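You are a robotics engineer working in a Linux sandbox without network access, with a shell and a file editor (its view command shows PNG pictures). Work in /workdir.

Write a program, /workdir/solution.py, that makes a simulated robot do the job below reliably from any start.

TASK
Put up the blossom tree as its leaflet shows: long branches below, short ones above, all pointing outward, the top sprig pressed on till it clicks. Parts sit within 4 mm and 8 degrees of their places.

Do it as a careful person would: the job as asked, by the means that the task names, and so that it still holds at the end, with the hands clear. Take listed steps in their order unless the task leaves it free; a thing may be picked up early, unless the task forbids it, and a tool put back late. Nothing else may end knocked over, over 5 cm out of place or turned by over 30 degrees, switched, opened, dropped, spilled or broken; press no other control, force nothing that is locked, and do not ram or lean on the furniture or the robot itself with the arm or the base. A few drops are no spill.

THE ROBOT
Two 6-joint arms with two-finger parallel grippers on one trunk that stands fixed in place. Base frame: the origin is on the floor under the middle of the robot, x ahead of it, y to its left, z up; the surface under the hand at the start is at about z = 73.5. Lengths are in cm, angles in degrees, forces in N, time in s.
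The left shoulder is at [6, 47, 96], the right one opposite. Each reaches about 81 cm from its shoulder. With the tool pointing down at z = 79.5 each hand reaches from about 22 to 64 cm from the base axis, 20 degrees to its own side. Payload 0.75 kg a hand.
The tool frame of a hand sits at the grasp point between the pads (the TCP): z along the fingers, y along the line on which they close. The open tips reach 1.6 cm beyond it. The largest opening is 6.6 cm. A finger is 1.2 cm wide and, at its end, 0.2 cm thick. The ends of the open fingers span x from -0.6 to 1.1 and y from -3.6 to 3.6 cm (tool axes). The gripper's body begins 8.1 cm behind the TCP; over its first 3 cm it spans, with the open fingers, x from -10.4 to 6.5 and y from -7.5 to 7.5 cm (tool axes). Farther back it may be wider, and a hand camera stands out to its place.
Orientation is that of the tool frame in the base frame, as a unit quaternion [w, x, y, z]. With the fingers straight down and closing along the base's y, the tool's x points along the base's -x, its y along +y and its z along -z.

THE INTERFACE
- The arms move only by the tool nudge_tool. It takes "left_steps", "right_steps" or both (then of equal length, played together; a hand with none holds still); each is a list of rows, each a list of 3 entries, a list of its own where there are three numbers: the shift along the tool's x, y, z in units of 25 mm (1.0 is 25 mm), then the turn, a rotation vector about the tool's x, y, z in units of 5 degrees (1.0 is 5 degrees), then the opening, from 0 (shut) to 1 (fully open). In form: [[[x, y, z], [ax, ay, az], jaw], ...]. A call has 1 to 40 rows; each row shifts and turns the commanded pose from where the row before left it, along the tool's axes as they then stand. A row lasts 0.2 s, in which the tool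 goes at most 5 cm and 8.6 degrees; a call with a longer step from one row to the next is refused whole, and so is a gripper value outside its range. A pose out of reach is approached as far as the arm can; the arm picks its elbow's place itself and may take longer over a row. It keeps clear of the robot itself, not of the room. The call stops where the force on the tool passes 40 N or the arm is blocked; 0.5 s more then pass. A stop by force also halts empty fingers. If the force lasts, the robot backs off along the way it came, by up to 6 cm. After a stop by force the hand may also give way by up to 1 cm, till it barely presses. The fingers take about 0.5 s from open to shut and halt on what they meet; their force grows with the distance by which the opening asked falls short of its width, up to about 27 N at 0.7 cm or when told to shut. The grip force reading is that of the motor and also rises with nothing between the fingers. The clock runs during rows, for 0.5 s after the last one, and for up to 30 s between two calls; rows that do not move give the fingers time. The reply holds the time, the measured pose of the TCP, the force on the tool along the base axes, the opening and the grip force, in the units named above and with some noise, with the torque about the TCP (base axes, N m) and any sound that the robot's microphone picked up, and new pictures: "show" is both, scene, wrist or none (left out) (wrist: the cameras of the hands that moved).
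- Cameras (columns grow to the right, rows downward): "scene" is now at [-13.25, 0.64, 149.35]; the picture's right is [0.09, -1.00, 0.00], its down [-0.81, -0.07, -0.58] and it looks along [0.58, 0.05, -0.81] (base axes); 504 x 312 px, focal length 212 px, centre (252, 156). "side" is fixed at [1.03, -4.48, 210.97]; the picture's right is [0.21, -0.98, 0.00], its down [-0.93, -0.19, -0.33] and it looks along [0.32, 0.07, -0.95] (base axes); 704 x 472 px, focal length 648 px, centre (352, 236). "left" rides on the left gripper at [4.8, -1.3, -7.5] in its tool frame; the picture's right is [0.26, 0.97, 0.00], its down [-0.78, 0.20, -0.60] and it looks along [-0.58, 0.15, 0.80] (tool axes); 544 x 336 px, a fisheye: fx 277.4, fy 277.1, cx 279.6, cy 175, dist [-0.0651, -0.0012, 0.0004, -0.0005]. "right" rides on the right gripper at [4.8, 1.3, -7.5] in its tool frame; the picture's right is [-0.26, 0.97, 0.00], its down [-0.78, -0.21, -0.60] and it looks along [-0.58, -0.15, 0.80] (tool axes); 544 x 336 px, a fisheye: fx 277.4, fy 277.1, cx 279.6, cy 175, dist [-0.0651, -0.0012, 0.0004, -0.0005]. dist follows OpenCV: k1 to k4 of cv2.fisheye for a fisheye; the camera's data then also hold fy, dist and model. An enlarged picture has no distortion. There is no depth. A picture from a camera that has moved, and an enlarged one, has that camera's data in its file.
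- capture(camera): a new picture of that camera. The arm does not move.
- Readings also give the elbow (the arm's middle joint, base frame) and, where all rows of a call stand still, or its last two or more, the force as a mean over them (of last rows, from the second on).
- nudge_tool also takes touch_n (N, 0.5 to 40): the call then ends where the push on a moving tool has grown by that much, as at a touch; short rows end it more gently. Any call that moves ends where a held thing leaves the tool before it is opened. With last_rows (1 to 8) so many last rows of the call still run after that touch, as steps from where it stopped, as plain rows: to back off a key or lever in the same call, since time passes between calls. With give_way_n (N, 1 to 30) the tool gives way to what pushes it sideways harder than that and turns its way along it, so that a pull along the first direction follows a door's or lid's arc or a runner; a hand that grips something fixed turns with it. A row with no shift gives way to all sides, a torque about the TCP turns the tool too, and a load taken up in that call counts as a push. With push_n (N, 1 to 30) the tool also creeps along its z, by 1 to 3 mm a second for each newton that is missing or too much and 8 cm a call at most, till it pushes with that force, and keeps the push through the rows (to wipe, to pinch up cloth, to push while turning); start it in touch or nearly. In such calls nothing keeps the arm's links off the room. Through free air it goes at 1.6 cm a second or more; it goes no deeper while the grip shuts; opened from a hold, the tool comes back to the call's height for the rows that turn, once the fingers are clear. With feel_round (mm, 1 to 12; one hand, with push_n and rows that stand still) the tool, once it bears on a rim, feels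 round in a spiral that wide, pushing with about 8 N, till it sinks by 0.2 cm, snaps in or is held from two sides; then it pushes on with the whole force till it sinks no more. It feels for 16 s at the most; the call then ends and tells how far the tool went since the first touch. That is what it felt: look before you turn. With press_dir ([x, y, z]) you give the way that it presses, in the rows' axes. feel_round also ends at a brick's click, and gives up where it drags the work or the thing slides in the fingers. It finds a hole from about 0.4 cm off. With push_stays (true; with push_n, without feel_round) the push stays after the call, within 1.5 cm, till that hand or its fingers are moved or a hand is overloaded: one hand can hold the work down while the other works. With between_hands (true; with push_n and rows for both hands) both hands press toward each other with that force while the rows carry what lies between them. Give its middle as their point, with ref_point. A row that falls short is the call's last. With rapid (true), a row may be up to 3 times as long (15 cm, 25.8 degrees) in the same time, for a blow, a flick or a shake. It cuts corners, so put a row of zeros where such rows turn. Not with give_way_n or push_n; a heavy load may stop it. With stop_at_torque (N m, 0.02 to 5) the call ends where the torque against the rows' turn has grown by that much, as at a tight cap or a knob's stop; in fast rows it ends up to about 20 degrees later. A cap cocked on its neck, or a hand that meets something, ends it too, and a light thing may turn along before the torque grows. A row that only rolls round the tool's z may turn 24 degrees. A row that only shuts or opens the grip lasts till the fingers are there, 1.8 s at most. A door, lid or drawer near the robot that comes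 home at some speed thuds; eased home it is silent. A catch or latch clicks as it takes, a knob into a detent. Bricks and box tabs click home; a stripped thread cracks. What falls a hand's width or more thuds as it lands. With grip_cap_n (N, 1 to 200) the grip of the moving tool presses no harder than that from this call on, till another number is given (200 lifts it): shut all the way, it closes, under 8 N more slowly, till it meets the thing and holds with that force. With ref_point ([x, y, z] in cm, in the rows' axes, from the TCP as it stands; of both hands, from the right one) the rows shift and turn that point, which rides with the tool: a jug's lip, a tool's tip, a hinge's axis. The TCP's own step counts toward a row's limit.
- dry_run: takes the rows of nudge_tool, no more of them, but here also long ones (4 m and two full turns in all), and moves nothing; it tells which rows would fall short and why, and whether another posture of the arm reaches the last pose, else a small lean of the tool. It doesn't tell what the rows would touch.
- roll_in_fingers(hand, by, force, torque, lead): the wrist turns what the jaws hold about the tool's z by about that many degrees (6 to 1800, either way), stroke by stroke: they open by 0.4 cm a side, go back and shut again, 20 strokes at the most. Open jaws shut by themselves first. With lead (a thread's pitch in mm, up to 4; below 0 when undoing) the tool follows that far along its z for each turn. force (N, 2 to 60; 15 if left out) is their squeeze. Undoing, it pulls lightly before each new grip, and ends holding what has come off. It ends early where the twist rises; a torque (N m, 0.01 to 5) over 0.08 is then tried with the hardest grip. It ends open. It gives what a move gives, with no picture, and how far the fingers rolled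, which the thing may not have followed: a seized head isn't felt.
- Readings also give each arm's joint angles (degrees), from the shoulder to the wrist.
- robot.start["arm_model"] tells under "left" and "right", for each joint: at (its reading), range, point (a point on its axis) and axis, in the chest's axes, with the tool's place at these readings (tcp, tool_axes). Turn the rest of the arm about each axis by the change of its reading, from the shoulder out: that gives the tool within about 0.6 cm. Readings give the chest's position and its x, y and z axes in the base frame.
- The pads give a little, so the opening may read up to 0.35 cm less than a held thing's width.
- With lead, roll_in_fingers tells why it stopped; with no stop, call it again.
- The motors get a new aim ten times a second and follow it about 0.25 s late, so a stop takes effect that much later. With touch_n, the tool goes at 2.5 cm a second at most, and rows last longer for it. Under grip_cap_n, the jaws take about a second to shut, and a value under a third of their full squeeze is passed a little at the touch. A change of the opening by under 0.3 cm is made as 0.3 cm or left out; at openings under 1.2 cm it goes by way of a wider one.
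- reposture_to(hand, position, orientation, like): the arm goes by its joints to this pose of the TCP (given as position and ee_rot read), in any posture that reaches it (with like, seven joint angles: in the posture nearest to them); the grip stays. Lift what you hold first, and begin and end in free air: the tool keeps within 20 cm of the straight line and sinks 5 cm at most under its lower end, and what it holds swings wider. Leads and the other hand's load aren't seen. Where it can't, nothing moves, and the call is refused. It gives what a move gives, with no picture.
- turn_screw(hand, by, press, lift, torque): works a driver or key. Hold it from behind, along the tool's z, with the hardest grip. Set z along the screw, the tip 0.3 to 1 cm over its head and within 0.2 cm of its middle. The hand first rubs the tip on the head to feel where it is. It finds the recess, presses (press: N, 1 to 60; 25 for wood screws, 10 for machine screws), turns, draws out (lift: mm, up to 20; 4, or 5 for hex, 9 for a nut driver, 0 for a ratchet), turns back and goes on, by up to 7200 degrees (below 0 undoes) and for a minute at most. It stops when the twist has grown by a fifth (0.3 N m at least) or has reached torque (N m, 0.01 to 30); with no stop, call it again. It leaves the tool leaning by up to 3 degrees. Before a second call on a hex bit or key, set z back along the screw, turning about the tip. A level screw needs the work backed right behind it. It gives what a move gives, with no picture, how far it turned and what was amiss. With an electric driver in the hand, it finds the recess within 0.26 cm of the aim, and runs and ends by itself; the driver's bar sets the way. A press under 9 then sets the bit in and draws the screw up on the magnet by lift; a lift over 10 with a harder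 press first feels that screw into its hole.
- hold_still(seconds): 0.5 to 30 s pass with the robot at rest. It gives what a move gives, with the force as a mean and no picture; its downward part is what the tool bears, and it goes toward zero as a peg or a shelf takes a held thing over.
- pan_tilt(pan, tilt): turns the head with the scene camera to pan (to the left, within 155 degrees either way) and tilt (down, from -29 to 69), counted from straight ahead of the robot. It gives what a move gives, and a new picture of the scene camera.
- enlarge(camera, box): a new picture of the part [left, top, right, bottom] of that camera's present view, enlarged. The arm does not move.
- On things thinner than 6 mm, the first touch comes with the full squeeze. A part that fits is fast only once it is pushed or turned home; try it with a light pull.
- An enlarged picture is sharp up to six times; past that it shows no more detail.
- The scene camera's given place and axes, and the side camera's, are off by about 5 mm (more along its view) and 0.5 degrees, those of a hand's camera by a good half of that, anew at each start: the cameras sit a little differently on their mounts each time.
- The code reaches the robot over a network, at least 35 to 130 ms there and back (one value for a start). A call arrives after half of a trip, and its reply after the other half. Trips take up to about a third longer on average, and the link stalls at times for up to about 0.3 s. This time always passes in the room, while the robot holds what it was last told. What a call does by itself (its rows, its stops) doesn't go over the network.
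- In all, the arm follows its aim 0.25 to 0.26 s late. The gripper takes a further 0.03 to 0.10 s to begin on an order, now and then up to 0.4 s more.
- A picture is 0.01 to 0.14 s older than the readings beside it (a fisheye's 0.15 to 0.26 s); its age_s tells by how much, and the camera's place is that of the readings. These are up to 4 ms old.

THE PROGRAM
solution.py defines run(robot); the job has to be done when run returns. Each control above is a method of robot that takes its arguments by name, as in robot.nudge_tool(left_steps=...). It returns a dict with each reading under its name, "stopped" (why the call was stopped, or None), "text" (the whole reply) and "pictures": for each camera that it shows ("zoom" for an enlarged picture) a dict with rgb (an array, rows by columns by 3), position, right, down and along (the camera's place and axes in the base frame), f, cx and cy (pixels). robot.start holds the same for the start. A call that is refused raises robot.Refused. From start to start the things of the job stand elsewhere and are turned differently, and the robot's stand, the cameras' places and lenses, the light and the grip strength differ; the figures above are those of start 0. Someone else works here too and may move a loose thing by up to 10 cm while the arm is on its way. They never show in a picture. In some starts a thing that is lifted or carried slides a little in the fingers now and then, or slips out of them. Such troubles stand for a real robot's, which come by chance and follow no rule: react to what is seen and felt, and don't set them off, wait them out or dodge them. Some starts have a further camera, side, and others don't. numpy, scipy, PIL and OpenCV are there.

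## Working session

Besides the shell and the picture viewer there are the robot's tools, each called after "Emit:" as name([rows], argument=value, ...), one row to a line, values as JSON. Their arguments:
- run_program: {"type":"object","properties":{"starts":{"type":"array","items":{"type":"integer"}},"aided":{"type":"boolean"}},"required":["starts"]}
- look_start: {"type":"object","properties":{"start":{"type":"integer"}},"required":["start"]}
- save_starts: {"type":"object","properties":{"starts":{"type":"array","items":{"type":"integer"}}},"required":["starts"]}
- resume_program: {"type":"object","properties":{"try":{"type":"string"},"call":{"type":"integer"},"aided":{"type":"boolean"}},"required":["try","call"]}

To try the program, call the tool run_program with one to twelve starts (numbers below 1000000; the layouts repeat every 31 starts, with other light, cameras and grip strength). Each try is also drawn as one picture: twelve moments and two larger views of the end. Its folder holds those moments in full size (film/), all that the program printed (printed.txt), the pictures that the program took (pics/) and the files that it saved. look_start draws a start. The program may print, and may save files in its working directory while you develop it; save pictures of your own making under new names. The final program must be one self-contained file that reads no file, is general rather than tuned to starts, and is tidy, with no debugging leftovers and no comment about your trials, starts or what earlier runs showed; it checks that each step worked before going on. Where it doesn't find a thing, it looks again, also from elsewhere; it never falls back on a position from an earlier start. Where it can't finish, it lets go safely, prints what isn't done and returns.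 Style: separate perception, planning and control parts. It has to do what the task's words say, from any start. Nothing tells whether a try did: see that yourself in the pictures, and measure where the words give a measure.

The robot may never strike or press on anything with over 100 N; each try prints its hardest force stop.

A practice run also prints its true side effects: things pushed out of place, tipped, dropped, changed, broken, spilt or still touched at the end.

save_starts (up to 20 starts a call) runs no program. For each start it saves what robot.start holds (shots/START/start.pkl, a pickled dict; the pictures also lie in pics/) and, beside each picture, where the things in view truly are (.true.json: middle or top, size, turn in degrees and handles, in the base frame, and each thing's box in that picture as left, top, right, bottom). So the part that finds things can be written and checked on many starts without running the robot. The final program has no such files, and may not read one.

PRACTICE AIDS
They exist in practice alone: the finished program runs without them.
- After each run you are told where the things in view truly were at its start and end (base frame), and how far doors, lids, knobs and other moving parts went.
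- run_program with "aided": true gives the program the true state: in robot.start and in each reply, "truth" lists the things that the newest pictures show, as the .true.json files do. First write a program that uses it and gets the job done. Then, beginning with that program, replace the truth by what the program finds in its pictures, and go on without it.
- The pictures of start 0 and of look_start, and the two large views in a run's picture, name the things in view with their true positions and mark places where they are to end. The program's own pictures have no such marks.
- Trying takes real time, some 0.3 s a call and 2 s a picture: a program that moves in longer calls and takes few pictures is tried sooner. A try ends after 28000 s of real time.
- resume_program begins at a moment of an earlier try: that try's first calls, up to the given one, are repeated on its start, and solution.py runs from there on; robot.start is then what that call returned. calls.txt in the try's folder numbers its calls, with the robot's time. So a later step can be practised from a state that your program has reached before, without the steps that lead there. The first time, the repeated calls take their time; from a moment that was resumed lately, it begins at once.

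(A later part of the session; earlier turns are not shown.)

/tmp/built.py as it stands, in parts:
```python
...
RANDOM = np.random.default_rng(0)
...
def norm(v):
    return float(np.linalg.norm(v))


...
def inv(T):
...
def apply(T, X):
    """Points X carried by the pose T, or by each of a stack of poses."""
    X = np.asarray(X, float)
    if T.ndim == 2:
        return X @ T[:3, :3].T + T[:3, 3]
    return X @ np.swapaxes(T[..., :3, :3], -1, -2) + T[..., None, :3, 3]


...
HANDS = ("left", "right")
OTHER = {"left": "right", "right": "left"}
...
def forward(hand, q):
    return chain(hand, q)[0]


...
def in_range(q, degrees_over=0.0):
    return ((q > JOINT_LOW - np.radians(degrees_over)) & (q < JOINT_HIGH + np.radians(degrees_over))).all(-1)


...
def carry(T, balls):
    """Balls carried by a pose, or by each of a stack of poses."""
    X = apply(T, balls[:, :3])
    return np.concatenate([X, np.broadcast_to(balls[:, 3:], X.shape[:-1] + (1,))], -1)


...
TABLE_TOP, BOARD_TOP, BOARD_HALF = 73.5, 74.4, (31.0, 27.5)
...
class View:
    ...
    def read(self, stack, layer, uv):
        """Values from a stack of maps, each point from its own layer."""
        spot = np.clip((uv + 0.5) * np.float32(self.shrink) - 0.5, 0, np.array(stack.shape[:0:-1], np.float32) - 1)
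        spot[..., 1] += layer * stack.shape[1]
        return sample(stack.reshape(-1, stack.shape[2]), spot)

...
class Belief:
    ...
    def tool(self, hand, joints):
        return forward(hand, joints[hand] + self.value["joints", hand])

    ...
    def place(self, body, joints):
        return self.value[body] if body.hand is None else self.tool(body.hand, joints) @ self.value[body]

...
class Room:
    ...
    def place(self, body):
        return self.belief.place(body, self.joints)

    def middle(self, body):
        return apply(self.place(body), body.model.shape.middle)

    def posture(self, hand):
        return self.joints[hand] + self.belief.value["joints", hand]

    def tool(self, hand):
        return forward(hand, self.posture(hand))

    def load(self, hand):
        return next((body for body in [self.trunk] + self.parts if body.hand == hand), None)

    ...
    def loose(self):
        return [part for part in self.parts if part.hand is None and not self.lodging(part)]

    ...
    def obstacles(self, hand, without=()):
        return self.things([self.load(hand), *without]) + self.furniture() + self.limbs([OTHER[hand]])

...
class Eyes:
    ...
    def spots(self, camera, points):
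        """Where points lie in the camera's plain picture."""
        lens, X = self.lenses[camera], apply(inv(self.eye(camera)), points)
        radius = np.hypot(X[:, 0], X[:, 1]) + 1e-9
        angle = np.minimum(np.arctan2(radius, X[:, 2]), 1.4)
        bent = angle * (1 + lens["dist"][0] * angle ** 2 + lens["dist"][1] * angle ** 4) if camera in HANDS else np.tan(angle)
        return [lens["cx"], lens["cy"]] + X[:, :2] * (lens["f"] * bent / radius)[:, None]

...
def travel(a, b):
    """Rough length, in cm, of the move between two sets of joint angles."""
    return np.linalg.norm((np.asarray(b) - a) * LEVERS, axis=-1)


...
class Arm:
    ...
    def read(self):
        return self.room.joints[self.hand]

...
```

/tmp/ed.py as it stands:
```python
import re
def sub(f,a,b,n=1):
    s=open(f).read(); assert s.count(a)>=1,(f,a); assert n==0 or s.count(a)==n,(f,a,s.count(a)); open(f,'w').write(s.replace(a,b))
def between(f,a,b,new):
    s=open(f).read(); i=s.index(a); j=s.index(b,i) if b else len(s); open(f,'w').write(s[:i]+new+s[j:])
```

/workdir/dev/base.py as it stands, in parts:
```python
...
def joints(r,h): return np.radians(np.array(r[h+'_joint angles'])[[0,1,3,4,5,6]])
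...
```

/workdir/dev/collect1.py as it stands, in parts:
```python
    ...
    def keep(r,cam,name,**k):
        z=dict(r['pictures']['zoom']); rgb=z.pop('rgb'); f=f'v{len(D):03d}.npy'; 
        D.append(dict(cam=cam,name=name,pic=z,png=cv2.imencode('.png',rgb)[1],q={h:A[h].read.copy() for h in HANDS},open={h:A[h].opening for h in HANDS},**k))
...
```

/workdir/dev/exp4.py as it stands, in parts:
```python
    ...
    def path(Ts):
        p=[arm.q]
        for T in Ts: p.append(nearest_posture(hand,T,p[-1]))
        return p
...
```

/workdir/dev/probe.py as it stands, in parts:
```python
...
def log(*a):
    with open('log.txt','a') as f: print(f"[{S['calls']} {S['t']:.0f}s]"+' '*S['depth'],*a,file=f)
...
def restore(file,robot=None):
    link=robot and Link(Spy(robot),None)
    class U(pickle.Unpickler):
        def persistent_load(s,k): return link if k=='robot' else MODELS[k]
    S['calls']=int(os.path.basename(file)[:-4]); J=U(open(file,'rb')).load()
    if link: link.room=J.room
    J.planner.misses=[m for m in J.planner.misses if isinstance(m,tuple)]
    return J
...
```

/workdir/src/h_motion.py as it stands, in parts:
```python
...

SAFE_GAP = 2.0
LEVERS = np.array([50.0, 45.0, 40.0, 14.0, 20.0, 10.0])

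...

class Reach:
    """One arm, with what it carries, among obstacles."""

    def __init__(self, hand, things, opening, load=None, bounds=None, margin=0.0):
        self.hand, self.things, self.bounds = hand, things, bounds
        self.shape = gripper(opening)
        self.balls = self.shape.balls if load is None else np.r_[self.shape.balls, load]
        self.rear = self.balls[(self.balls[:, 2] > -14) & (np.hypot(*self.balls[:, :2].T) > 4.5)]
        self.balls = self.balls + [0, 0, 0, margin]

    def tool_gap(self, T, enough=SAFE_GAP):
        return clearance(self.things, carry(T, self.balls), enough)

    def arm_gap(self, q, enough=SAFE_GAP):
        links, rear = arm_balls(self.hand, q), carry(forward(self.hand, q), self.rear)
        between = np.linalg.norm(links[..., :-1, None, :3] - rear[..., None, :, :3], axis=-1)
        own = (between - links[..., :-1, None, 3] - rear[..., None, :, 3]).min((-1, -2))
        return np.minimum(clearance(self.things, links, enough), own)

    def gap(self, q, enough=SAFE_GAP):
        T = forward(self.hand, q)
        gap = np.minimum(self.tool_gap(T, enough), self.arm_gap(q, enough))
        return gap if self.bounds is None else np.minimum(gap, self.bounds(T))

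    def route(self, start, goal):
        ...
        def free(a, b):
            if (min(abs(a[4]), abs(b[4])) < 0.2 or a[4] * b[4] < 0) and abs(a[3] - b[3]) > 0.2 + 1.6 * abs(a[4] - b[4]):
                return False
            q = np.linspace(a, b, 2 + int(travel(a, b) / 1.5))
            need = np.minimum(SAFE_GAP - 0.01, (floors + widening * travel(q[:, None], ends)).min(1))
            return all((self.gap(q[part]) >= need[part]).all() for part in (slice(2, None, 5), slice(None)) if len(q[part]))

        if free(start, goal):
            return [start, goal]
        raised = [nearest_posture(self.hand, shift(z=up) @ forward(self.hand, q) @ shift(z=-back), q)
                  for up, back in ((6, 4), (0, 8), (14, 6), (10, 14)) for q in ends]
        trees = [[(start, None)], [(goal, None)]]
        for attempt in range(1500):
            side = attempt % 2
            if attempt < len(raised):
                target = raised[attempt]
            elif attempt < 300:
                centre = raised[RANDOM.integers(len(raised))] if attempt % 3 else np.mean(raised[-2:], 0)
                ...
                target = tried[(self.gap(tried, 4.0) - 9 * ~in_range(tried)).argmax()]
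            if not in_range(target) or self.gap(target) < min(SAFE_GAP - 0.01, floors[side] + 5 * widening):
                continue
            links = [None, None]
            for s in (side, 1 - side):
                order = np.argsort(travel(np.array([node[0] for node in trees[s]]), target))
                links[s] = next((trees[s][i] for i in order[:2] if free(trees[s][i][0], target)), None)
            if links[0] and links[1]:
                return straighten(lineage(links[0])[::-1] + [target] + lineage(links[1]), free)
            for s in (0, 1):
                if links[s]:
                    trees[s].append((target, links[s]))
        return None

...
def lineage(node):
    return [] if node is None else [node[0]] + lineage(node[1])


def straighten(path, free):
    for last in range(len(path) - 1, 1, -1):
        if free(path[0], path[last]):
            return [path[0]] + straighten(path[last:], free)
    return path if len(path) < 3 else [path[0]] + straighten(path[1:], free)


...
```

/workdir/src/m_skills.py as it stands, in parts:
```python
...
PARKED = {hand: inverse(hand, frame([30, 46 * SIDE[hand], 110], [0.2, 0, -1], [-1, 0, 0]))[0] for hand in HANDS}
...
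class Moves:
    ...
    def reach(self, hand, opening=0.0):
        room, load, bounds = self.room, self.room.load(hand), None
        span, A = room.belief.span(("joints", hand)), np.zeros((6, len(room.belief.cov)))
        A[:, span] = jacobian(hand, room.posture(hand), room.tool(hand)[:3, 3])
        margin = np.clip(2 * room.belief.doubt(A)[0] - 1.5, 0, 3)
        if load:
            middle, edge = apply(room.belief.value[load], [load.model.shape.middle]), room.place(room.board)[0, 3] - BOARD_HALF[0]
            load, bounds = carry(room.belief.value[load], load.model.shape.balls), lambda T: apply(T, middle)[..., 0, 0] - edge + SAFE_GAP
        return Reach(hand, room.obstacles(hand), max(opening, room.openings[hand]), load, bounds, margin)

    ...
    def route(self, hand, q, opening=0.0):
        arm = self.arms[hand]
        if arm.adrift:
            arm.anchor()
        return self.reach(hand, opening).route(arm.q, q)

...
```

```bash
cd /workdir && sed -n 1,300p src/l_plan.py
```

```text
from operator import attrgetter
from k_control import *

HAND_OVER, DETOUR, NO_WAY, AWKWARD, BLOCKED, BURIED = 3.0, 12.0, 36.0, 6.0, 15.0, 9.0
LIFT, HOVER, POKE = 3.0, 1.2, 4.0
MOST_SLIDES, MOST_POKES, MOST_REMOVALS = 5, 12, 9
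COST = attrgetter("cost")


def strain(q, slack=0.0):
    """Drawback of working in these postures; infinite near a limit or with a straight wrist."""
    margin = np.degrees(np.concatenate([np.minimum(q - JOINT_LOW, JOINT_HIGH - q), np.abs(q[..., 4:5]) - np.radians(5)], -1))
    cost = (1.5 * np.square(np.maximum(1 - margin / 18, 0)) + 2 * np.maximum(2.5 - margin, 0)).sum(-1)
    return np.where(margin.min(-1) < 2.5 - 2 * slack, np.inf, cost)


def action_costs(hand, now, things, tools, widths, slack=0.0):
    """For rows of tool poses to go through, with the fingers opened for a width and shut at the last: the drawback and the first posture."""
    q = np.moveaxis(inverse(hand, tools), -2, 1)
    cost = strain(q, slack).max(-1) + np.where(np.ptp(q, axis=2).max(-1) > 0.7, np.inf, travel(now, q[:, :, 0]) / 250)
    q, cost = q[np.arange(len(q)), cost.argmin(1)], cost.min(1)
    gap, least = np.ones(len(q)), 0.15 - 0.2 * slack
    for width in np.unique(widths):
        reach, opened, shut = Reach(hand, things, width + PLAY), padded(width + PLAY), padded(width)
        for moment, balls in [*enumerate([opened] * tools.shape[1]), (-1, shut[shut[:, 2] > -7])]:
            rows = np.flatnonzero((widths == width) & (gap > least) & np.isfinite(cost))
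            if len(rows):
                gap[rows] = np.minimum(gap[rows], clearance(things, carry(tools[rows, moment], balls), 1.0))
                if moment in (0, tools.shape[1] - 1):
                    gap[rows] = np.minimum(gap[rows], reach.arm_gap(q[rows, moment], 1.5) - 0.3)
    return np.where(gap > least, cost + 2.5 * (1 - gap) ** 2 + 25 * np.maximum(0.15 - gap, 0), np.inf), q[:, 0]


def coming(tools):
    """The tool poses of a grasp: backed off, half way, lifted, and at the thing."""
    return np.stack([tools @ shift(z=-BACK), tools @ shift(z=-BACK / 2), shift(z=LIFT) @ tools, tools], 1)


def leaving(tools, high):
    """The tool poses of a release: that high over the place, half way, backed off, half way, and at the place."""
    return np.stack([shift(z=high) @ tools, shift(z=high / 2) @ tools, tools @ shift(z=-BACK), tools @ shift(z=-BACK / 2), tools], 1)


def tree(trunk, filled):
    """Shapes and poses of a trunk with these places filled."""
    return [(TRUNK.shape, trunk)] + [(PLACES[index][0].shape, trunk @ PLACES[index][1]) for index in filled]


def pushed(model, T, point, stroke):
    """Where a lying part ends when this point of it is pushed along a level stroke."""
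    balls = carry(T, model.shape.balls)
    levers, weights = np.r_[balls[:, :3], [point]] * [1, 1, 0], balls[:, 3] ** 2
    levers -= np.average(levers[:-1], 0, weights)
    squares = np.square(levers).sum(1)
    return moved(T, np.r_[stroke, np.cross(levers[-1], stroke) / (np.average(squares[:-1], 0, weights) + squares[-1])], point)


class Pick(NamedTuple):
    """A way to get at a thing; with a stroke, the fingers don't grip it but push it, to where it is expected to end."""
    cost: float
    body: Body = None
    hand: str = None
    grasp: Grasp = None
    posture: np.ndarray = None
    stroke: np.ndarray = None
    end: np.ndarray = None


class Slide(NamedTuple):
    """A move of the whole tree over the board, its first straight leg, and the loose parts in its way."""
    cost: float
    leg: np.ndarray
    whole: np.ndarray
    struck: set


NO_SLIDE = Slide(0.0, np.eye(4), np.eye(4), set())


class Planner:
    """Chooses parts, grasps, hand-overs and seats, each by the least drawback."""

    def __init__(self, room):
        self.room, self.misses, self.dead_ends = room, [], 0
        self.slide, self.slides_left, self.pokes_left, self.removals_left = NO_SLIDE, MOST_SLIDES, MOST_POKES, MOST_REMOVALS

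    def scenery(self, *without):
        """All but the arms; the fingertips may brush the board."""
        return self.room.things(without) + self.room.furniture(sunk=0.3)

    def all_puts(self, model, things, seat, slack=0.0):
        """The drawback of each firm grasp (columns) of each hand (rows) for setting a part on its seat."""
        grasps = grasps_for(model)
        tools, widths = leaving(seat @ grasps.tool[:grasps.firm], DEPTH[model.name] + HOVER), grasps.width[:grasps.firm]
        own = np.where(on_peg(model, grasps.point), np.inf, grasps.cost)[:grasps.firm]
        return np.array([action_costs(hand, self.room.posture(hand), things, tools, widths, slack)[0] for hand in HANDS]) + own

    def ease(self, pot, trunk, places, filled):
        """The least drawback of filling each of these places of a tree that stands so."""
        things = [(POT.shape, pot)] + self.room.furniture()
        return np.array([min(self.all_puts(PLACES[index][0], things + tree(trunk, set(filled) - {index}), trunk @ PLACES[index][1]).min(), BLOCKED)
                         for index in places])

    def seats(self, model):
        """Where the next part of this kind may go: the drawback, and the pose in its host's frame."""
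        room, pot = self.room, self.room.place(self.room.pot)
        if model is TRUNK:
            costs = np.array([self.ease(pot, pot @ seat, range(4, 8), range(7)).sum() for seat in TRUNK_SEATS])
            return list(zip(0.5 * (costs - costs.min()), TRUNK_SEATS))
        if model is SPRIG:
            return [(0.0, PLACES[-1][1] @ turn(2, angle)) for angle in range(0, 360, 5)]
        free, trunk = [k for k, place in enumerate(PLACES) if place[0] is model and k not in room.mounted], room.place(room.trunk)
        loss = self.ease(pot, trunk, free, [*room.mounted, *free]) - self.ease(pot, trunk, free, room.mounted)
        return [(loss.max() - own, PLACES[k][1]) for own, k in zip(loss, free)]

    def outlook(self, model, seats, without):
        """The drawback still to come, with hand-overs, once a hand (rows) has a part with a firm grasp (columns)."""
        grasps, things, host = grasps_for(model), self.scenery(*without), self.room.place(self.room.host(model))
        ahead = np.min([drawback + risk + self.all_puts(model, things, host @ seat, slack)
                        for drawback, seat in seats for slack, risk in ((0.0, 0.0), (0.7, AWKWARD))], 0)
        for _ in range(3):
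            ahead = np.minimum(ahead, HAND_OVER + 0.5 * grasps.cost[:grasps.firm] + (grasps.pairs + ahead[::-1, None]).min(-1))
        return ahead

    def pick_costs(self, model, T, things, slack=1.0):
        """The drawback, and the first posture, of each grasp (columns) of each hand (rows) for a part that lies so."""
        grasps = grasps_for(model)
        cost, q = zip(*(action_costs(hand, self.room.posture(hand), things, coming(T @ grasps.tool), grasps.width, slack) for hand in HANDS))
        return np.array(cost) + 0.3 * grasps.cost, np.array(q)

    def missed(self, body):
        """The grasp sites of the picks that have been begun, and not finished, where this thing is."""
        return [site for spot, site in self.misses if norm(spot - self.room.middle(body)) < 3]

    def best_pick(self, bodies, ahead=None, slack=1.0):
        """The best way to take one of the bodies; a grasp with no way onward serves to lay it down anew."""
        picks = [Pick(np.inf)]
        for body in bodies:
            grasps, T, things = grasps_for(body.model), self.room.place(body), self.scenery(body)
            cost, q = self.pick_costs(body.model, T, things, slack)
            cost[:, :grasps.firm] += 2 * DETOUR if ahead is None else np.minimum(ahead, 2 * DETOUR)
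            cost[:, grasps.firm:] += 2 * DETOUR
            if self.room.plugged(body):
                levers, straight_wrist = np.linalg.norm(grasps.point[:, :2], axis=1), np.maximum(1 - np.abs(q[..., 4]) / 0.45, 0)
                cost += 0.8 * levers + 20 * (levers > 0.5) * straight_wrist
            cost += 4 * (self.room.gap(body.model, shift(z=LIFT) @ T, [body]) < -0.3)
            missed = self.missed(body)
            cost += RANDOM.uniform(1, 3, cost.shape) * len(missed) + DETOUR * np.maximum((grasps.site[:, None] == missed).sum(1) - 1, 0)
            side, k = np.unravel_index(cost.argmin(), cost.shape)
            picks.append(Pick(cost[side, k], body, HANDS[side], grasps.each[k], q[side, k]))
        return min(picks, key=COST)

    def firm_pick(self, body):
        pick = self.best_pick([body], 0.0)
        if not pick.body or pick.grasp.rough:
            raise Setback(f"the {body.model.name} can't be got at")
        return pick

    def grown(self, model):
        """The tree as it will stand once all parts of this kind are on it."""
        room = self.room
        trunk = room.place(room.trunk) if room.planted else room.place(room.pot) @ TRUNK_SEATS[0]
        return tree(trunk, range({TRUNK: 0, LONG: 4}.get(model, 7)))

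    def access(self, model, T, things, ahead=0.0):
        """The least drawback of a grasp on a part that lies so among these things."""
        costs, firm = self.pick_costs(model, T, things)[0], grasps_for(model).firm
        return min((costs[:, :firm] + ahead).min(), costs[:, firm:].min(initial=NO_WAY) + np.min(ahead) + DETOUR, NO_WAY)

    def near_parts(self):
        room = self.room
        return [part for part in room.loose() if part.sure and norm((room.middle(part) - room.middle(room.pot))[:2]) < 28]

    def endangered(self, model):
        """The loose parts that will be hard to get at once all parts of this kind are on the tree."""
        room, grown, near = self.room, self.grown(model), self.near_parts()
        losses = [np.ptp([self.access(part.model, room.place(part), self.scenery(part) + more) for more in ([], grown)]) for part in near]
        return [near[k] for k in np.argsort(losses)[::-1] if losses[k] > 2.5]

    def next_pick(self):
        """What to take next, and whether it is only to be moved aside."""
        room, model = self.room, self.room.due()
        if pick := room.planted and self.plan_slide() or self.plan_poke() or self.plan_removal():
            return pick, True
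        due = [room.trunk] if model is TRUNK else [part for part in room.loose() if part.sure and part.model is model]
        endangered = self.endangered(model)
        urgent = [part for part in endangered if part in due][:1]
        for part in endangered:
            if part not in urgent and (pick := self.best_pick([part])).body:
                return pick, True
        ahead = self.outlook(model, self.seats(model), due * (model is TRUNK))
        for bodies in (urgent, due):
            if (pick := self.best_pick(bodies, ahead)).body:
                return pick, False
        for body in due:
            for part in room.loose():
                if part is not body and part.sure and self.hinders(part, body) and (pick := self.best_pick([part])).body:
                    return pick, True
        return self.best_pick(due, ahead, slack=1.5 + 0.5 * RANDOM.random()), False

    def hinders(self, part, body):
        return np.isfinite(self.pick_costs(body.model, self.room.place(body), self.scenery(body, part))[0]).any()

    def moved_tree(self, move):
        return [(shape, move @ T) for shape, T in self.room.things(self.room.parts)]

    def awkwardness(self, move):
        """How hard the free places are to fill, after this move of the whole tree."""
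        room = self.room
        pot, trunk = move @ room.place(room.pot), move @ room.place(room.trunk)
        costs = [self.ease(pot, trunk, [k], range(4 if k < 4 else 7))[0] for k in range(len(PLACES)) if k not in room.mounted]
        return 0.7 * max(costs) + 0.3 * np.mean(costs)

    def hardship(self):
        """The same as the tree stands; it counts as blocked once parts keep being laid down for want of a way to their seats."""
        return BLOCKED if self.dead_ends > 3 else self.awkwardness(np.eye(4))

    def burdens(self, move):
        """How hard each part near the tree is to get at, after this move of the whole tree."""
        things = self.moved_tree(move) + self.room.furniture(sunk=0.3)
        return np.array([self.access(part.model, self.room.place(part), things) for part in self.near_parts()])

    def legs(self, before, turns):
        """The straight slides of the whole tree, from where an earlier move has taken it, that keep it on the board and off the holders."""
        room = self.room
        pot, board = before @ room.place(room.pot), room.place(room.board)
        balls = np.concatenate([carry(T, shape.balls) for shape, T in self.moved_tree(before)])

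        def clear(gaps):
            return (gaps >= np.minimum(gaps[0] + np.linspace(-0.1, 0.6, len(gaps)), 0.6)).all()

        for far, heading, yaw in grid((4.4, 8, 12), range(0, 360, 30), turns):
            step = np.r_[spin(2, np.radians(heading)) @ [far, 0, 0], 0, 0, np.radians(yaw)]
            moves = np.array([moved(np.eye(4), t * step, pot[:3, 3]) for t in np.linspace(0, 1, 8)])
            swept, inside = carry(moves, balls), (BOARD_HALF - np.abs((inv(board) @ moves @ pot)[:, :2, 3])).min(1)
            if clear(clearance(room.furniture()[2:], swept)) and inside.min() > min(inside[0] - 0.5, 6):
                struck = {part for part in room.loose() if not clear(clearance([(part.model.shape, room.place(part))], swept))}
                yield Slide(0.25 * far + 0.01 * abs(yaw), moves[-1], moves[-1] @ before, struck)

    def detours(self):
        """Slides in two legs, one for each place that they lead to."""
        slides = [Slide(first.cost + second.cost, first.leg, second.whole, first.struck | second.struck)
                  for first in self.legs(np.eye(4), [0]) for second in self.legs(first.whole, [0])]
        pot = self.room.middle(self.room.pot)
        return {tuple(apply(slide.whole, pot) // 4): slide for slide in sorted(slides, key=COST, reverse=True)}.values()

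    def gainful(self, slides):
        """Of these slides, best first, those that are worth their trouble; they also count the parts that they would bury as struck."""
        now, burdens, near, options = self.hardship(), self.burdens(np.eye(4)), self.near_parts(), []
        buried = burdens == NO_WAY
        for slide in slides:
            relief, after = now - self.awkwardness(slide.whole), self.burdens(slide.whole)
            hindering = slide.struck | {part for part, loss in zip(near, after - burdens) if loss > 2.5}
            gain = (relief if now >= AWKWARD else min(relief, 0)) + BURIED * (after[buried] < NO_WAY).sum() - slide.cost - 0.7 * len(hindering)
            if gain > 0 and not any(part in slide.struck for part, lost in zip(near, buried) if lost):
                options.append(slide._replace(cost=-gain, struck=hindering))
        return sorted(options, key=COST)

    def plan_slide(self):
        """If the tree stands too far off, or buries a part: a pick of its trunk to slide it by, or of a part in the way of that."""
        room, self.slide = self.room, NO_SLIDE
        if not self.slides_left or self.hardship() < AWKWARD and NO_WAY not in self.burdens(np.eye(4)):
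            return None
        trunk, grasps = room.place(room.trunk), grasps_for(TRUNK)
        cost, q = self.pick_costs(TRUNK, trunk, self.scenery(room.trunk))
        for slide in self.gainful(self.legs(np.eye(4), (-20, 0, 20))) or self.gainful(self.detours()):
            things = [thing for thing in self.moved_tree(slide.leg) if thing[0] is not TRUNK.shape] + room.furniture()
            total = cost + self.pick_costs(TRUNK, slide.leg @ trunk, things)[0] + 0.5 * grasps.point[:, 2]
            side, k = np.unravel_index(total.argmin(), total.shape)
            pick = self.best_pick(slide.struck) if slide.struck else Pick(total[side, k], room.trunk, HANDS[side], grasps.each[k], q[side, k])
            if np.isfinite(total[side, k]) and pick.body:
                self.slide = slide
                return pick
        return None

    def strokes(self, body, count=40000):
        """Ways to set the fingertips down beside a lying part and draw them through it, easiest first."""
        room, T, tools = self.room, self.room.place(body), all_turns()[all_turns()[:, 2, 2] < -0.55]
        balls, fingertips = carry(T, body.model.shape.balls), carry(tools, gripper(PLAY).balls[gripper(PLAY).balls[:, 2] > 0])
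        floor = (balls[:, 2] - balls[:, 3]).min() - room.floor_gap(body.model, T[None])[0]
        tools[:, :3, 3] = -1.6 * tools[:, :3, 2]
        tools[:, 2, 3] = floor + 0.45 - (fingertips[..., 2] - fingertips[..., 3]).min(-1)
        tools, targets = RANDOM.choice(tools, count), RANDOM.choice(balls[balls[:, 2] < balls[:, 2].min() + 1.2], count)
        headings, runs = spin(2, RANDOM.uniform(0, 2 * np.pi, count))[..., 0], targets[:, 3:] + RANDOM.uniform(1, 4, (count, 1))
        tools[:, :2, 3] += (targets[:, :3] - runs * headings)[:, :2]
        strokes, picks = (runs + POKE - 1) * headings, []
        for hand in HANDS:
            rows = np.flatnonzero(in_range(inverse(hand, tools)).any(1))[:4000]
            swept = np.stack([tools[rows]] * 4 + [tools[rows] @ shift(z=-BACK)], 1)
            swept[:, :, :3, 3] += np.array([0, 0.33, 0.67, 1, 1])[:, None] * strokes[rows, None]
            (come, postures), (sweep, _) = (action_costs(hand, room.posture(hand), things, poses, np.zeros(len(rows)), 1.0)
                                            for things, poses in ((self.scenery(), coming(tools[rows])), (self.scenery(body), swept)))
            picks += [Pick(cost, body, hand, Grasp(inv(T) @ tools[k], 0.0, apply(inv(T) @ tools[k], UP)), q, strokes[k],
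                           pushed(body.model, T, targets[k, :3], POKE * headings[k]))
                      for k, cost, q in zip(rows, come + sweep, postures) if np.isfinite(cost)]
        return sorted(picks, key=COST)

    def plight(self, part, end):
        """Drawback of pushing a part to a pose: for being far off, near the board's edge or near other things, and for running into them."""
        room, start, shape = self.room, self.room.place(part), part.model.shape
```

```bash
cd /workdir && sed -n 330,421p src/l_plan.py; sed -n 258,291p src/g_world.py
```

```text
        for part in self.near_parts() if topmost and self.removals_left else ():
            if self.access_under(part, ()) < self.access_under(part, filled) == NO_WAY:
                for index in sorted(topmost, key=lambda k: self.access_under(part, filled - {k}) - self.access_under(part, [k])):
                    seat, branch = room.mounted[index], room.doubt(index)
                    if (pick := self.best_pick([branch], 0.0)).body and not pick.grasp.rough:
                        self.removals_left -= 1
                        return pick
                    room.mounted[index] = seat
                    room.forget(branch)
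        return None

    def best_put(self, body, seats):
        """For a part as it is held: the drawback, the seat, and the posture over it."""
        room, (drawbacks, poses) = self.room, map(np.array, zip(*seats))
        tools = room.place(room.host(body.model)) @ poses @ inv(room.belief.value[body])
        cost, q = action_costs(body.hand, room.posture(body.hand), self.scenery(body), leaving(tools, DEPTH[body.model.name] + HOVER),
                               np.full(len(seats), body.grasp.width), slack=1.0)
        cost += drawbacks + body.failures * RANDOM.uniform(0, 3, len(cost))
        return cost.min(), poses[cost.argmin()], q[cost.argmin()]

    def takes(self, body, ahead):
        """The drawback of each firm grasp with which the other hand could take the part over."""
        grasps, hold = grasps_for(body.model), inv(self.room.belief.value[body])
        onward = ahead[HANDS.index(OTHER[body.hand])]
        cost = HAND_OVER + grasps.beside(hold, body.grasp.width, np.isfinite(onward) & grasps.apart_from(apply(hold, [0, 0, 0.9]))) + onward
        return cost + body.failures * RANDOM.uniform(0, 1.5, len(cost))

    def meeting(self, body, grasp):
        """Postures, over the board and low, in which one hand offers the part and the other comes up to it."""
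        room, giver, taker = self.room, body.hand, OTHER[body.hand]
        board, things, T = room.place(room.board), self.scenery(body), np.tile(all_turns(), (4, 1, 1))
        spots = RANDOM.uniform([-30, -24, 9], [0, 24, 36], (len(T), 3))
        T[:, :3, 3] = apply(board, spots) - apply(T, [body.model.shape.middle])[:, 0]
        giving, taking = T @ inv(room.belief.value[body]), T @ grasp.tool
        cost = 0.05 * spots[:, 2] + 0.12 * np.maximum(-22 - spots[:, 0], 0)
        for hand, tools in ((giver, giving), (taker, taking)):
            q = inverse(hand, tools)
            cost = cost + (strain(q) + travel(room.posture(hand), q) / 150).min(1)
        order = np.argsort(cost)[:min(800, np.isfinite(cost).sum())]
        order = order[clearance(things, carry(T[order], body.model.shape.balls)) > SAFE_GAP + 0.5] if len(order) else order
        if not len(order):
            return None
        backed = [np.stack([tools[order] @ shift(z=-back) for back in backs], 1) for tools, backs in ((giving, (0, BACK)), (taking, (BACK, 0)))]
        (give, offered), (take, poised) = (action_costs(hand, room.posture(hand), things, tools, np.full(len(order), width))
                                           for hand, tools, width in zip((giver, taker), backed, (body.grasp.width, grasp.width)))
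        total = cost[order] + give + take
        for k in np.argsort(total)[:min(20, np.isfinite(total).sum())]:
            gaps = [Reach(hand, things + [(arm_shape(OTHER[hand], other), np.eye(4))], 2).gap(q)
                    for hand, q, other in ((giver, offered[k], poised[k]), (taker, poised[k], offered[k]))]
            if min(gaps) > 1.5:
                return offered[k], poised[k]
        return None

    def open_spots(self, body):
        """Ways to lay a held part flat on the board, clear of the rest: drawbacks, its poses, and the postures over them."""
        room, model, hand = self.room, body.model, body.hand
        balls = carry(all_turns(), model.shape.balls)
        lowest = (balls[..., 2] - balls[..., 3]).min(-1)
        weight = np.average(balls[..., 2], -1, model.shape.balls[:, 3] ** 2) - lowest
        turns = RANDOM.integers(len(weight), size=12000)
        T, cost = all_turns()[turns], 3 * (weight - weight.min())[turns]
        T[:, :2, 3] = RANDOM.uniform([-28, -25], [8, 25], (len(T), 2)) - apply(T, [model.shape.middle])[:, 0, :2]
        T[:, 2, 3] = 0.1 - lowest[turns]
        on_board = (np.abs(apply(T, model.shape.balls[:, :3])[..., :2]) < np.array(BOARD_HALF) - 1.5).all((1, 2))
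        T, others = room.place(room.board) @ T, room.things([body]) + room.furniture()[2:]
        cost += np.where(on_board, 0, np.inf) + strain(inverse(hand, T @ inv(room.belief.value[body]))).min(1)
        if room.known(room.pot):
            pots = apply(np.array([self.slide.leg, self.slide.whole]), [room.middle(room.pot)])[:, 0, :2]
            cost += 0.4 * np.maximum(22 - np.linalg.norm(apply(T, [model.shape.middle])[..., :2] - pots, axis=-1).min(1), 0)
        T, cost = T[np.argsort(cost)[:1500]], np.sort(cost)[:1500]
        gap = clearance(others, carry(T, model.shape.balls))
        action, q = action_costs(hand, room.posture(hand), self.scenery(body), leaving(T @ inv(room.belief.value[body]), LIFT),
                                 np.full(len(T), body.grasp.width), slack=0.5)
        cost += action + np.where(gap > 0.7, 3 - gap, np.inf)
        if not np.isfinite(cost).any():
            raise Setback(f"there is no room to lay the {model.name} down")
        return cost, T, q

    def waiting_place(self, body):
        """A posture over an open spot, if possible where the other hand's camera can come."""
        cost, T, q = self.open_spots(body)
        return q[(cost + 0.1 * np.abs(T[:, 1, 3]) + RANDOM.uniform(0, 2, len(cost))).argmin()]

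    def resting_place(self, body):
        """The posture over an open spot from which the part is easily taken on its way again."""
        room, model, (cost, T, q) = self.room, body.model, self.open_spots(body)
        if not (room.known(room.pot) and room.known(room.trunk)):
            return q[cost.argmin()]
        ahead = self.outlook(model, self.seats(model), [body]) if model is room.due() else 0.0
        things = self.scenery(body) + [(shape, self.slide.whole @ T) for shape, T in self.grown(SPRIG) if model is not TRUNK]
        tried = np.argsort(cost + RANDOM.uniform(0, 5, len(cost)))[:min(30, np.isfinite(cost).sum())]
        return q[min(tried, key=lambda k: cost[k] + self.access(model, T[k], things, ahead))]
        body.hand, body.sure, self.parts = None, False, [part for part in self.parts if part is not body]

    def things(self, without=(), joints=None):
        """Shapes and poses of the kit."""
        bodies = [body for body in [self.pot, self.trunk] + self.parts if self.known(body) and body not in without]
        things = [(body.model.shape, self.belief.place(body, joints or self.joints)) for body in bodies]
        if self.known(self.trunk) and "mounted" not in without:
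            things += [(PLACES[index][0].shape, self.place(self.trunk) @ seat) for index, seat in self.mounted.items()]
        return things

    def furniture(self, sunk=0.0):
        board = self.place(self.board)
        return [(BOARD.shape, board @ shift(z=-sunk)), (TABLE, board @ shift(z=-sunk)), (BLOCKS, board), (LEAFLET, board), (ROBOT, np.eye(4))]

    def limbs(self, hands=HANDS, joints=None, openings=None):
        """Shapes and poses of the hands and the arms, as they are or as they were at these readings."""
        postures = {hand: (joints or self.joints)[hand] + self.belief.value["joints", hand] for hand in hands}
        return ([(gripper((openings or self.openings)[hand]), forward(hand, q)) for hand, q in postures.items()]
                + [(arm_shape(hand, q), np.eye(4)) for hand, q in postures.items()])

    def obstacles(self, hand, without=()):
        return self.things([self.load(hand), *without]) + self.furniture() + self.limbs([OTHER[hand]])

    def gap(self, model, T, without=()):
        """How far a part that lies so stays from the rest of the kit."""
        return clearance(self.things(without), carry(T, model.shape.balls))

    def floor_gap(self, model, T):
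        """Height of the lowest point over the pot, the board or the table, for each pose of a stack."""
        balls = carry(inv(self.place(self.board)) @ T, model.shape.balls)
        floor = np.where((np.abs(balls[..., :2]) < BOARD_HALF).all(-1), 0, TABLE_TOP - BOARD_TOP)
        if model is not POT and self.known(self.pot):
            floor[(np.abs(apply(inv(self.place(self.pot)) @ T, model.shape.balls[:, :3])[..., :2]) < 5).all(-1)] = MOSS_TOP
        return (balls[..., 2] - balls[..., 3] - floor).min(-1)
```

```bash
cd /workdir && cat > dev/q.py <<'EOF'
# slips in earlier stub runs: where the part was when it fell, and where it was found again
import sys,glob,re,os,pickle
sys.path[:0]=['/workdir/dev','/workdir/src']
import probe
from probe import *
def cmds(d):
    out=[]
    with open(d+'/cmds.pkl','rb') as f:
        while True:
            try: out.append(pickle.load(f))
            except EOFError: return out
for lg in sorted(glob.glob('runs/0[3-6]*/log.txt')):
    d=os.path.dirname(lg); L=open(lg).read().splitlines()
    for i,l in enumerate(L):
        if 'SETBACK' in l and ('left the tool' in l or 'slipped out' in l) and os.path.exists(d+'/cmds.pkl'):
            call=int(l[1:].split()[0]); C=[c for c in cmds(d) if c['call']<=call]
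            hand='left' if 'left arm' in l or 'left hand' in l else 'right'
            C=[c for c in C if c['hand']==hand]
            if not C: continue
            T=forward(hand,C[-1]['read'])
            cks=sorted(int(os.path.basename(f)[:-4]) for f in glob.glob(d+'/ck/*.pkl'))
            after=[k for k in cks if k>call]; before=[k for k in cks if k<call]
            try:
                A=restore(f'{d}/ck/{before[-1]}.pkl').room; B=None
                for k in after[:3]:
                    B=restore(f'{d}/ck/{k}.pkl').room
                    if all(p.sure for p in B.loose()): break
                held=A.load(hand); name=held.model.name if held else '?'
                old=[A.middle(p) for p in A.loose() if not p.hand]
                new=[(p.model.name,B.middle(p)) for p in B.loose() if p.sure and not p.hand and min([norm(B.middle(p)-o) for o in old]+[9])>1.5]
                edge=A.place(A.board)[0,3]-31
                print(d[5:],call,name,'tcp',T[:3,3].round(0),'edge %.0f'%edge,'->',[(n,(m-T[:3,3])[:2].round(0).tolist()) for n,m in new])
            except Exception as e: print(d[5:],call,'tcp',T[:3,3].round(0),'err',type(e).__name__)
EOF
dev/py dev/q.py 2>&1 | cut -c1-170
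```

```text
031_start107 180 trunk tcp [ 35.  -0. 100.] edge 25 -> []
034_start106 239 ? tcp [ 52. -19.  92.] edge 29 -> []
034_start109 187 long tcp [48. 17. 92.] edge 30 -> []
034_start110 210 long tcp [44. 20. 87.] edge 29 -> [('long', [5.0, 5.0])]
034_start136 625 ? tcp [ 46. -20.  79.] edge 26 -> []
034_start140 75 ? tcp [ 40. -11.  93.] edge 29 -> [('long', [14.0, 26.0]), ('long', [5.0, 31.0]), ('long', [14.0, 38.0])]
034_start143 106 trunk tcp [49. -6. 90.] edge 32 -> []
036_start156 134 ? tcp [54. 14. 82.] edge 30 -> [('long', [-1.0, 2.0])]
036_start161 241 long tcp [ 59.  19. 100.] edge 24 -> []
036_start162 229 long tcp [42. 17. 90.] edge 26 -> [('long', [-1.0, -3.0])]
036_start165 85 trunk tcp [ 30. -10.  93.] edge 24 -> []
039_start172 121 ? tcp [ 57. -22.  89.] edge 29 -> [('short', [-19.0, -3.0])]
039_start195 86 ? tcp [32. -1. 92.] edge 24 -> [('short', [29.0, -23.0]), ('short', [25.0, -11.0]), ('long', [6.0, 20.0])]
041_start22 117 ? tcp [51. 17. 83.] edge 27 -> [('long', [1.0, 5.0])]
042_start60 200 ? tcp [52. 11. 80.] edge 29 -> []
048_start65 111 ? tcp [ 54. -14.  80.] edge 27 -> [('short', [7.0, 3.0])]
048_start86 160 long tcp [55. 14. 91.] edge 25 -> []
048_start86 297 long tcp [41. 11. 94.] edge 25 -> [('short', [15.0, -20.0])]
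048_start91 277 ? tcp [36. 19. 91.] edge 29 -> []
049_start128 489 ? tcp [ 43. -39.  80.] edge 36 -> []
049_start129 226 ? tcp [61.  7. 82.] edge 30 -> []
049_start72 150 ? tcp [40. 32. 77.] edge 24 -> []
049_start78 186 ? tcp [46. 17. 80.] edge 30 -> [('long', [-10.0, -2.0])]
050_start191 119 ? tcp [ 35. -17.  92.] edge 30 -> []
050_start191 122 ? tcp [ 37. -22.  90.] edge 30 -> []
050_start191 262 long tcp [61. -1. 93.] edge 30 -> []
050_start198 80 trunk tcp [ 35.  -3. 100.] edge 26 -> []
050_start198 137 ? tcp [59. 11. 81.] edge 26 -> [('long', [3.0, -9.0])]
050_start198 170 ? tcp [58. 15. 96.] edge 26 -> [('long', [4.0, -13.0])]
050_start202 201 ? tcp [46. 17. 80.] edge 30 -> []
050_start80 121 long tcp [60. 23. 88.] edge 24 -> [('long', [4.0, -7.0])]
057_start406 395 ? tcp [ 57. -19.  80.] edge 26 -> [('short', [-1.0, -1.0])]
057_start409 188 long tcp [40. 18. 83.] edge 24 -> [('long', [4.0, -6.0])]
058_start419 358 ? tcp [ 35. -19.  87.] edge 30 -> []
058_start423 200 ? tcp [30. 17. 81.] edge 24 -> []
061_start429 365 short tcp [ 31. -37.  89.] edge 27 -> []
061_start431 194 ? tcp [59. 10. 81.] edge 26 -> []
```

```bash
cd /workdir && sed -n 60,128p src/k_control.py && cat > dev/p20.py <<'EOF'
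# how near to the board's edges parts are carried (share of rows), from stub runs
import sys,glob,re,os,pickle
sys.path[:0]=['/workdir/dev','/workdir/src']
import probe
from probe import *
def cmds(d):
    out=[]
    with open(d+'/cmds.pkl','rb') as f:
        while True:
            try: out.append(pickle.load(f))
            except EOFError: return out
def carries(d):
    C=cmds(d); cks=sorted(int(os.path.basename(f)[:-4]) for f in glob.glob(d+'/ck/*.pkl'))
    for a,b in zip(cks,cks[1:]):
        J=restore(f'{d}/ck/{a}.pkl'); R=J.room
        for hand in HANDS:
            body=R.load(hand)
            if body:
                for c in C:
                    if a<c['call']<=b and c['hand']==hand and travel(c['aims'][0],c['aims'][-1])>10:
                        yield J,hand,body,c; break
if __name__=='__main__':
    rows=[]; ends=[]; n=0
    for run in sys.argv[1:]:
        for d in sorted(glob.glob(f'runs/{run}_*')):
            n+=1
            for J,hand,body,c in carries(d):
                R=J.room; A=c['aims']; q=np.concatenate([np.linspace(x,y,1+int(travel(x,y)/1.0),endpoint=False) for x,y in zip(np.r_[[c['aim0']],A],A)]+[A[-1:]])
                p=apply(inv(R.place(R.board))@forward(hand,q)@R.belief.value[body],[body.model.shape.middle])[:,0]
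                rows.append(p); ends.append(p[-1])
    P_=np.concatenate(rows); E=np.array(ends)
    for name,X in (('way',P_),('ends',E)):
        front,left,right=X[:,0]+31,27.5-X[:,1],27.5+X[:,1]
        print(name,len(X)//n,'per try')
        for nm,v in (('front',front),('left',left),('right',right)): print(' ',nm,' '.join(f'<{t}:{(v<t).mean():.3f}' for t in (-3,0,2,4,6,8,10,14)),'risk %.4f'%np.exp(-(v+8)/5).clip(0,1).mean())
        print('  height',np.percentile(X[:,2],[10,50,90,99]).round(0))
EOF
dev/py dev/p20.py 058 061
```

```text
        return self.room.joints[self.hand]

    @property
    def q(self):
        return self.room.posture(self.hand)

    @property
    def tool(self):
        return self.room.tool(self.hand)

    def rows(self, aims, pace):
        """Rows of the robot's steps that lead the command through these joint angles."""
        rows, last = [], self.aim
        for aim in aims:
            count = 1 + int(np.abs(aim - last).max() / np.radians(11 * pace))
            while True:
                T = forward(self.hand, np.linspace(last, aim, count + 1))
                step = inv(T[:-1]) @ T[1:]
                turns = np.degrees(rotvec(step[:, :3, :3]))
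                excess = max(np.linalg.norm(step[:, :3, 3], axis=1).max() / 4.0, np.linalg.norm(turns, axis=1).max() / 8.4) / pace
                if excess <= 1:
                    break
                count = max(count + 1, int(count * excess))
            rows += [[(s[:3, 3] / 2.5).tolist(), (w / 5).tolist(), self.asked / FULL_OPENING] for s, w in zip(step, turns)]
            last = aim
        return rows

    def command(self, aims, pace=1.0, rest=0, **options):
        rows = self.rows(list(aims) + [aims[-1]] * rest, pace)
        for first in range(0, len(rows), 40):
            self.adrift, adrift = True, self.adrift
            reply = self.robot.nudge_tool(**{self.hand + "_steps": rows[first:first + 40]}, **options)
            self.take(reply)
            if reply["stopped"]:
                self.aim, self.extra = self.read + lag(self.hand, self.read)[0], np.zeros(6)
                raise Setback(f"the {self.hand} arm stopped: {reply['stopped']}")
            self.adrift = adrift
        self.aim = np.array(aims[-1])

    def learn(self, extra, gain):
        """Correct the model of the joints' lag; too large a correction means that the command has drifted."""
        self.extra = np.clip(self.extra + gain * np.clip(extra - self.extra, -MOST_EXTRA, MOST_EXTRA), -MOST_EXTRA, MOST_EXTRA)
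        self.adrift = self.adrift or np.abs(extra).max() > 1.5 * MOST_EXTRA

    def follow(self, path, pace=1.0, rest=1, corners=False, free=True, force=None):
        """Go through joint waypoints, the first being where the arm is; a force (point, vector) is led in on the way."""
        path, before = np.array(path) - self.room.belief.value["joints", self.hand], self.read
        count, self.extra = len(path) - 1, self.extra * (not corners)
        ahead = path[np.minimum(np.arange(count) + (1 if corners else 3), count)] - path[:-1]
        ahead[-1] = path[-1] - path[max(count - (1 if corners else 3), 0)]
        sense = np.clip(ahead / np.radians(0.06), -1, 1)
        sag, band = np.swapaxes([lag(self.hand, q) for q in path[1:]], 0, 1)
        aims = path[1:] + sag + sense * band + self.extra
        if force is not None:
            aims += np.linspace(0, 1, count + 1)[1:, None] * (force[1] @ jacobian(self.hand, self.q, force[0])[:3]) / STIFFNESS
        self.command(np.repeat(aims, 2, 0)[:-1] if corners else aims, pace, rest)
        if free:
            sag, band = lag(self.hand, self.read)
            sliding = (self.read - before) * np.trunc(sense[-1]) > np.radians(0.08)
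            self.learn(np.where(sliding, self.aim - self.read - sag - sense[-1] * band, self.extra), 0.4 if corners else 0.7)

    def glide(self, path, goal, slack, **options):
        """Go through close joint waypoints that lead to a goal; the tool has to end within `slack` of it."""
        path = np.clip(path, np.minimum(JOINT_LOW - OVERTRAVEL, self.q), np.maximum(JOINT_HIGH + OVERTRAVEL, self.q))
        if apart(forward(self.hand, path[-1]), goal)[0] > 0.3 * slack or np.abs(np.diff(path, axis=0)).max() > 0.3:
            raise Setback(f"the {self.hand} arm can't reach that far")
        self.follow(path, **options)
        if apart(self.tool, goal)[0] > slack:
            raise Setback(f"the {self.hand} hand was held up on its way")
way 1083 per try
  front <-3:0.000 <0:0.003 <2:0.015 <4:0.049 <6:0.095 <8:0.160 <10:0.243 <14:0.412 risk 0.0210
  left <-3:0.007 <0:0.013 <2:0.021 <4:0.034 <6:0.053 <8:0.089 <10:0.123 <14:0.187 risk 0.0156
  right <-3:0.023 <0:0.037 <2:0.048 <4:0.067 <6:0.094 <8:0.118 <10:0.142 <14:0.200 risk 0.0319
  height [12. 24. 35. 56.]
ends 13 per try
  front <-3:0.000 <0:0.003 <2:0.003 <4:0.006 <6:0.019 <8:0.056 <10:0.148 <14:0.330 risk 0.0122
  left <-3:0.000 <0:0.000 <2:0.000 <4:0.003 <6:0.012 <8:0.022 <10:0.028 <14:0.065 risk 0.0040
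  right <-3:0.003 <0:0.003 <2:0.003 <4:0.009 <6:0.025 <8:0.031 <10:0.040 <14:0.096 risk 0.0079
  height [12. 17. 24. 28.]
```

```bash
cd /workdir && cat dev/ed.py | head -20 && cat > dev/q.py <<'EOF'
from ed import *
sub('src/h_motion.py','''class Reach:
    """One arm, with what it carries, among obstacles."""

    def __init__(self, hand, things, opening, load=None, bounds=None, margin=0.0):
        self.hand, self.things, self.bounds = hand, things, bounds
''','''def fall_risk(spots):
    """Rough chance that a part dropped from these places, given in the board's frame, bounces off the table."""
    inset = np.minimum(BOARD_HALF[0] + spots[..., 0], BOARD_HALF[1] - np.abs(spots[..., 1]))
    return np.exp(np.minimum(-(inset + TABLE_RIM) / (3 + 0.15 * np.maximum(spots[..., 2], 0)), 0.5))


class Reach:
    """One arm, with what it carries, among obstacles; `spot` tells where the load is over the board, for poses of the tool."""

    def __init__(self, hand, things, opening, load=None, spot=None, margin=0.0):
        self.hand, self.things, self.spot = hand, things, spot
''')
sub('src/h_motion.py','SAFE_GAP = 2.0\n','SAFE_GAP, TABLE_RIM = 2.0, 8.0\n')
sub('src/h_motion.py','''        return gap if self.bounds is None else np.minimum(gap, self.bounds(T))
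''','''        return gap if self.spot is None else np.minimum(gap, self.spot(T)[..., 0] + BOARD_HALF[0] + SAFE_GAP)

    def hazard(self, stops):
        """Drawback of carrying the load through these postures: for each stop, for the way's length, and for being where it could fall far."""
        legs = [np.linspace(*np.broadcast_arrays(a, b), 8) for a, b in zip(stops, stops[1:])]
        return sum(0.15 + travel(leg[0], leg[-1]) * (0.02 + fall_risk(self.spot(forward(self.hand, leg))).mean(0)) for leg in legs)

    def bend(self, path, free):
        """Lead a load lower and farther over the table, wherever there is ample room for that."""
        for _ in range(16 if self.spot else 0):
            first = RANDOM.integers(len(path) - 1)
            stretch = path[first:first + RANDOM.integers(2, 4)]
            centre = stretch[1] if len(stretch) > 2 else np.mean(stretch, 0)
            vias = centre + RANDOM.normal(size=(150, 6)) * RANDOM.uniform(1, 8, (150, 1)) / LEVERS
            gains = self.hazard(stretch) - self.hazard([stretch[0], vias, stretch[-1]]) - 99 * ~in_range(vias)
            vias = vias[np.argsort(-gains)[:min(20, (gains > 0.05).sum())]]
            for via in vias[self.gap(vias, 4.0) > 3.5][:3] if len(vias) else ():
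                if free(stretch[0], via) and free(via, stretch[-1]):
                    path = path[:first + 1] + [via] + path[first + len(stretch) - 1:]
                    break
        return path
''')
sub('src/h_motion.py','''            return [start, goal]
''','''            return self.bend([start, goal], free)
''')
sub('src/h_motion.py','''                return straighten(lineage(links[0])[::-1] + [target] + lineage(links[1]), free)
''','''                return self.bend(straighten(lineage(links[0])[::-1] + [target] + lineage(links[1]), free), free)
''')
sub('src/m_skills.py','room, load, bounds = self.room, self.room.load(hand), None','room, load, spot = self.room, self.room.load(hand), None')
sub('src/m_skills.py','''            middle, edge = apply(room.belief.value[load], [load.model.shape.middle]), room.place(room.board)[0, 3] - BOARD_HALF[0]
            load, bounds = carry(room.belief.value[load], load.model.shape.balls), lambda T: apply(T, middle)[..., 0, 0] - edge + SAFE_GAP
        return Reach(hand, room.obstacles(hand), max(opening, room.openings[hand]), load, bounds, margin)''',
'''            middle, board = apply(room.belief.value[load], [load.model.shape.middle]), room.place(room.board)
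            load, spot = carry(room.belief.value[load], load.model.shape.balls), lambda T: apply(inv(board) @ T, middle)[..., 0, :]
        return Reach(hand, room.obstacles(hand), max(opening, room.openings[hand]), load, spot, margin)''')
sub('src/l_plan.py','cost = 0.05 * spots[:, 2] + 0.12 * np.maximum(-22 - spots[:, 0], 0)','cost = 0.04 * spots[:, 2] + 8 * fall_risk(spots)')
EOF
dev/py dev/q.py && cat > dev/p21.py <<'EOF'
# replan recorded carries: exposure, length, clearance and time, without and with bending
import sys; sys.path[:0]=['/workdir/dev','/workdir/src']
from p20 import *
probe.log=lambda *a:None
def stats(reach,path):
    q=np.concatenate([np.linspace(x,y,2+int(travel(x,y)),endpoint=False) for x,y in zip(path,path[1:])])
    s=reach.spot(forward(reach.hand,q)); g=np.minimum(reach.tool_gap(forward(reach.hand,q),6.0),reach.arm_gap(q,6.0))
    return [len(q),fall_risk(s).sum(),len(path),(s[:,0]+31<4).sum(),(np.abs(s[:,1])>27.5).sum(),(s[:,2]>35).sum(),(g<3).sum(),(np.abs(q[:,4])<0.15).sum()]
bend=Reach.bend; out=[]
for run in sys.argv[1:]:
    for d in sorted(glob.glob(f'runs/{run}_*')):
        for J,hand,body,c in carries(d):
            R=J.room; goal=c['read']+R.belief.value['joints',hand]
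            R.joints[OTHER[hand]]=PARKED[OTHER[hand]]
            reach=J.reach(hand); keep={}
            def spy(self,path,free):
                keep['a']=path; t=time.process_time(); p=bend(self,path,free); keep['t']=time.process_time()-t; return p
            Reach.bend=spy
            p=reach.route(R.posture(hand),goal)
            if p: out.append([stats(reach,keep['a']),stats(reach,p),[keep['t']]*8])
out=np.array(out); print(len(out),'routes; length risk stops front<4 outside high tight straightwrist')
print(out[:,0].mean(0)); print(out[:,1].mean(0)); print('cpu',out[:,2,0].mean(),out[:,2,0].max())
EOF
time dev/py dev/p21.py 061
```

```text
import re
def _f(f): return f if '.' in f else f'/workdir/src/{f}.py'
def sub(f,a,b,n=1):
    f=_f(f)
    s=open(f).read(); assert s.count(a)>=1,(f,a); assert n==0 or s.count(a)==n,(f,a,s.count(a)); open(f,'w').write(s.replace(a,b))
def between(f,a,b,new):
    f=_f(f)
    s=open(f).read(); i=s.index(a); j=s.index(b,i) if b else len(s); open(f,'w').write(s[:i]+new+s[j:])
163 routes; length risk stops front<4 outside high tight straightwrist
[73.14  6.05  3.61  2.82  3.41  4.13  9.83  2.74]
[69.17  2.75  4.6   0.9   1.29  1.72 16.71  2.8 ]
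cpu 0.08937901641104284 0.26152204299999937
real	0m28.026s
user	0m27.490s
sys	0m0.082s
```

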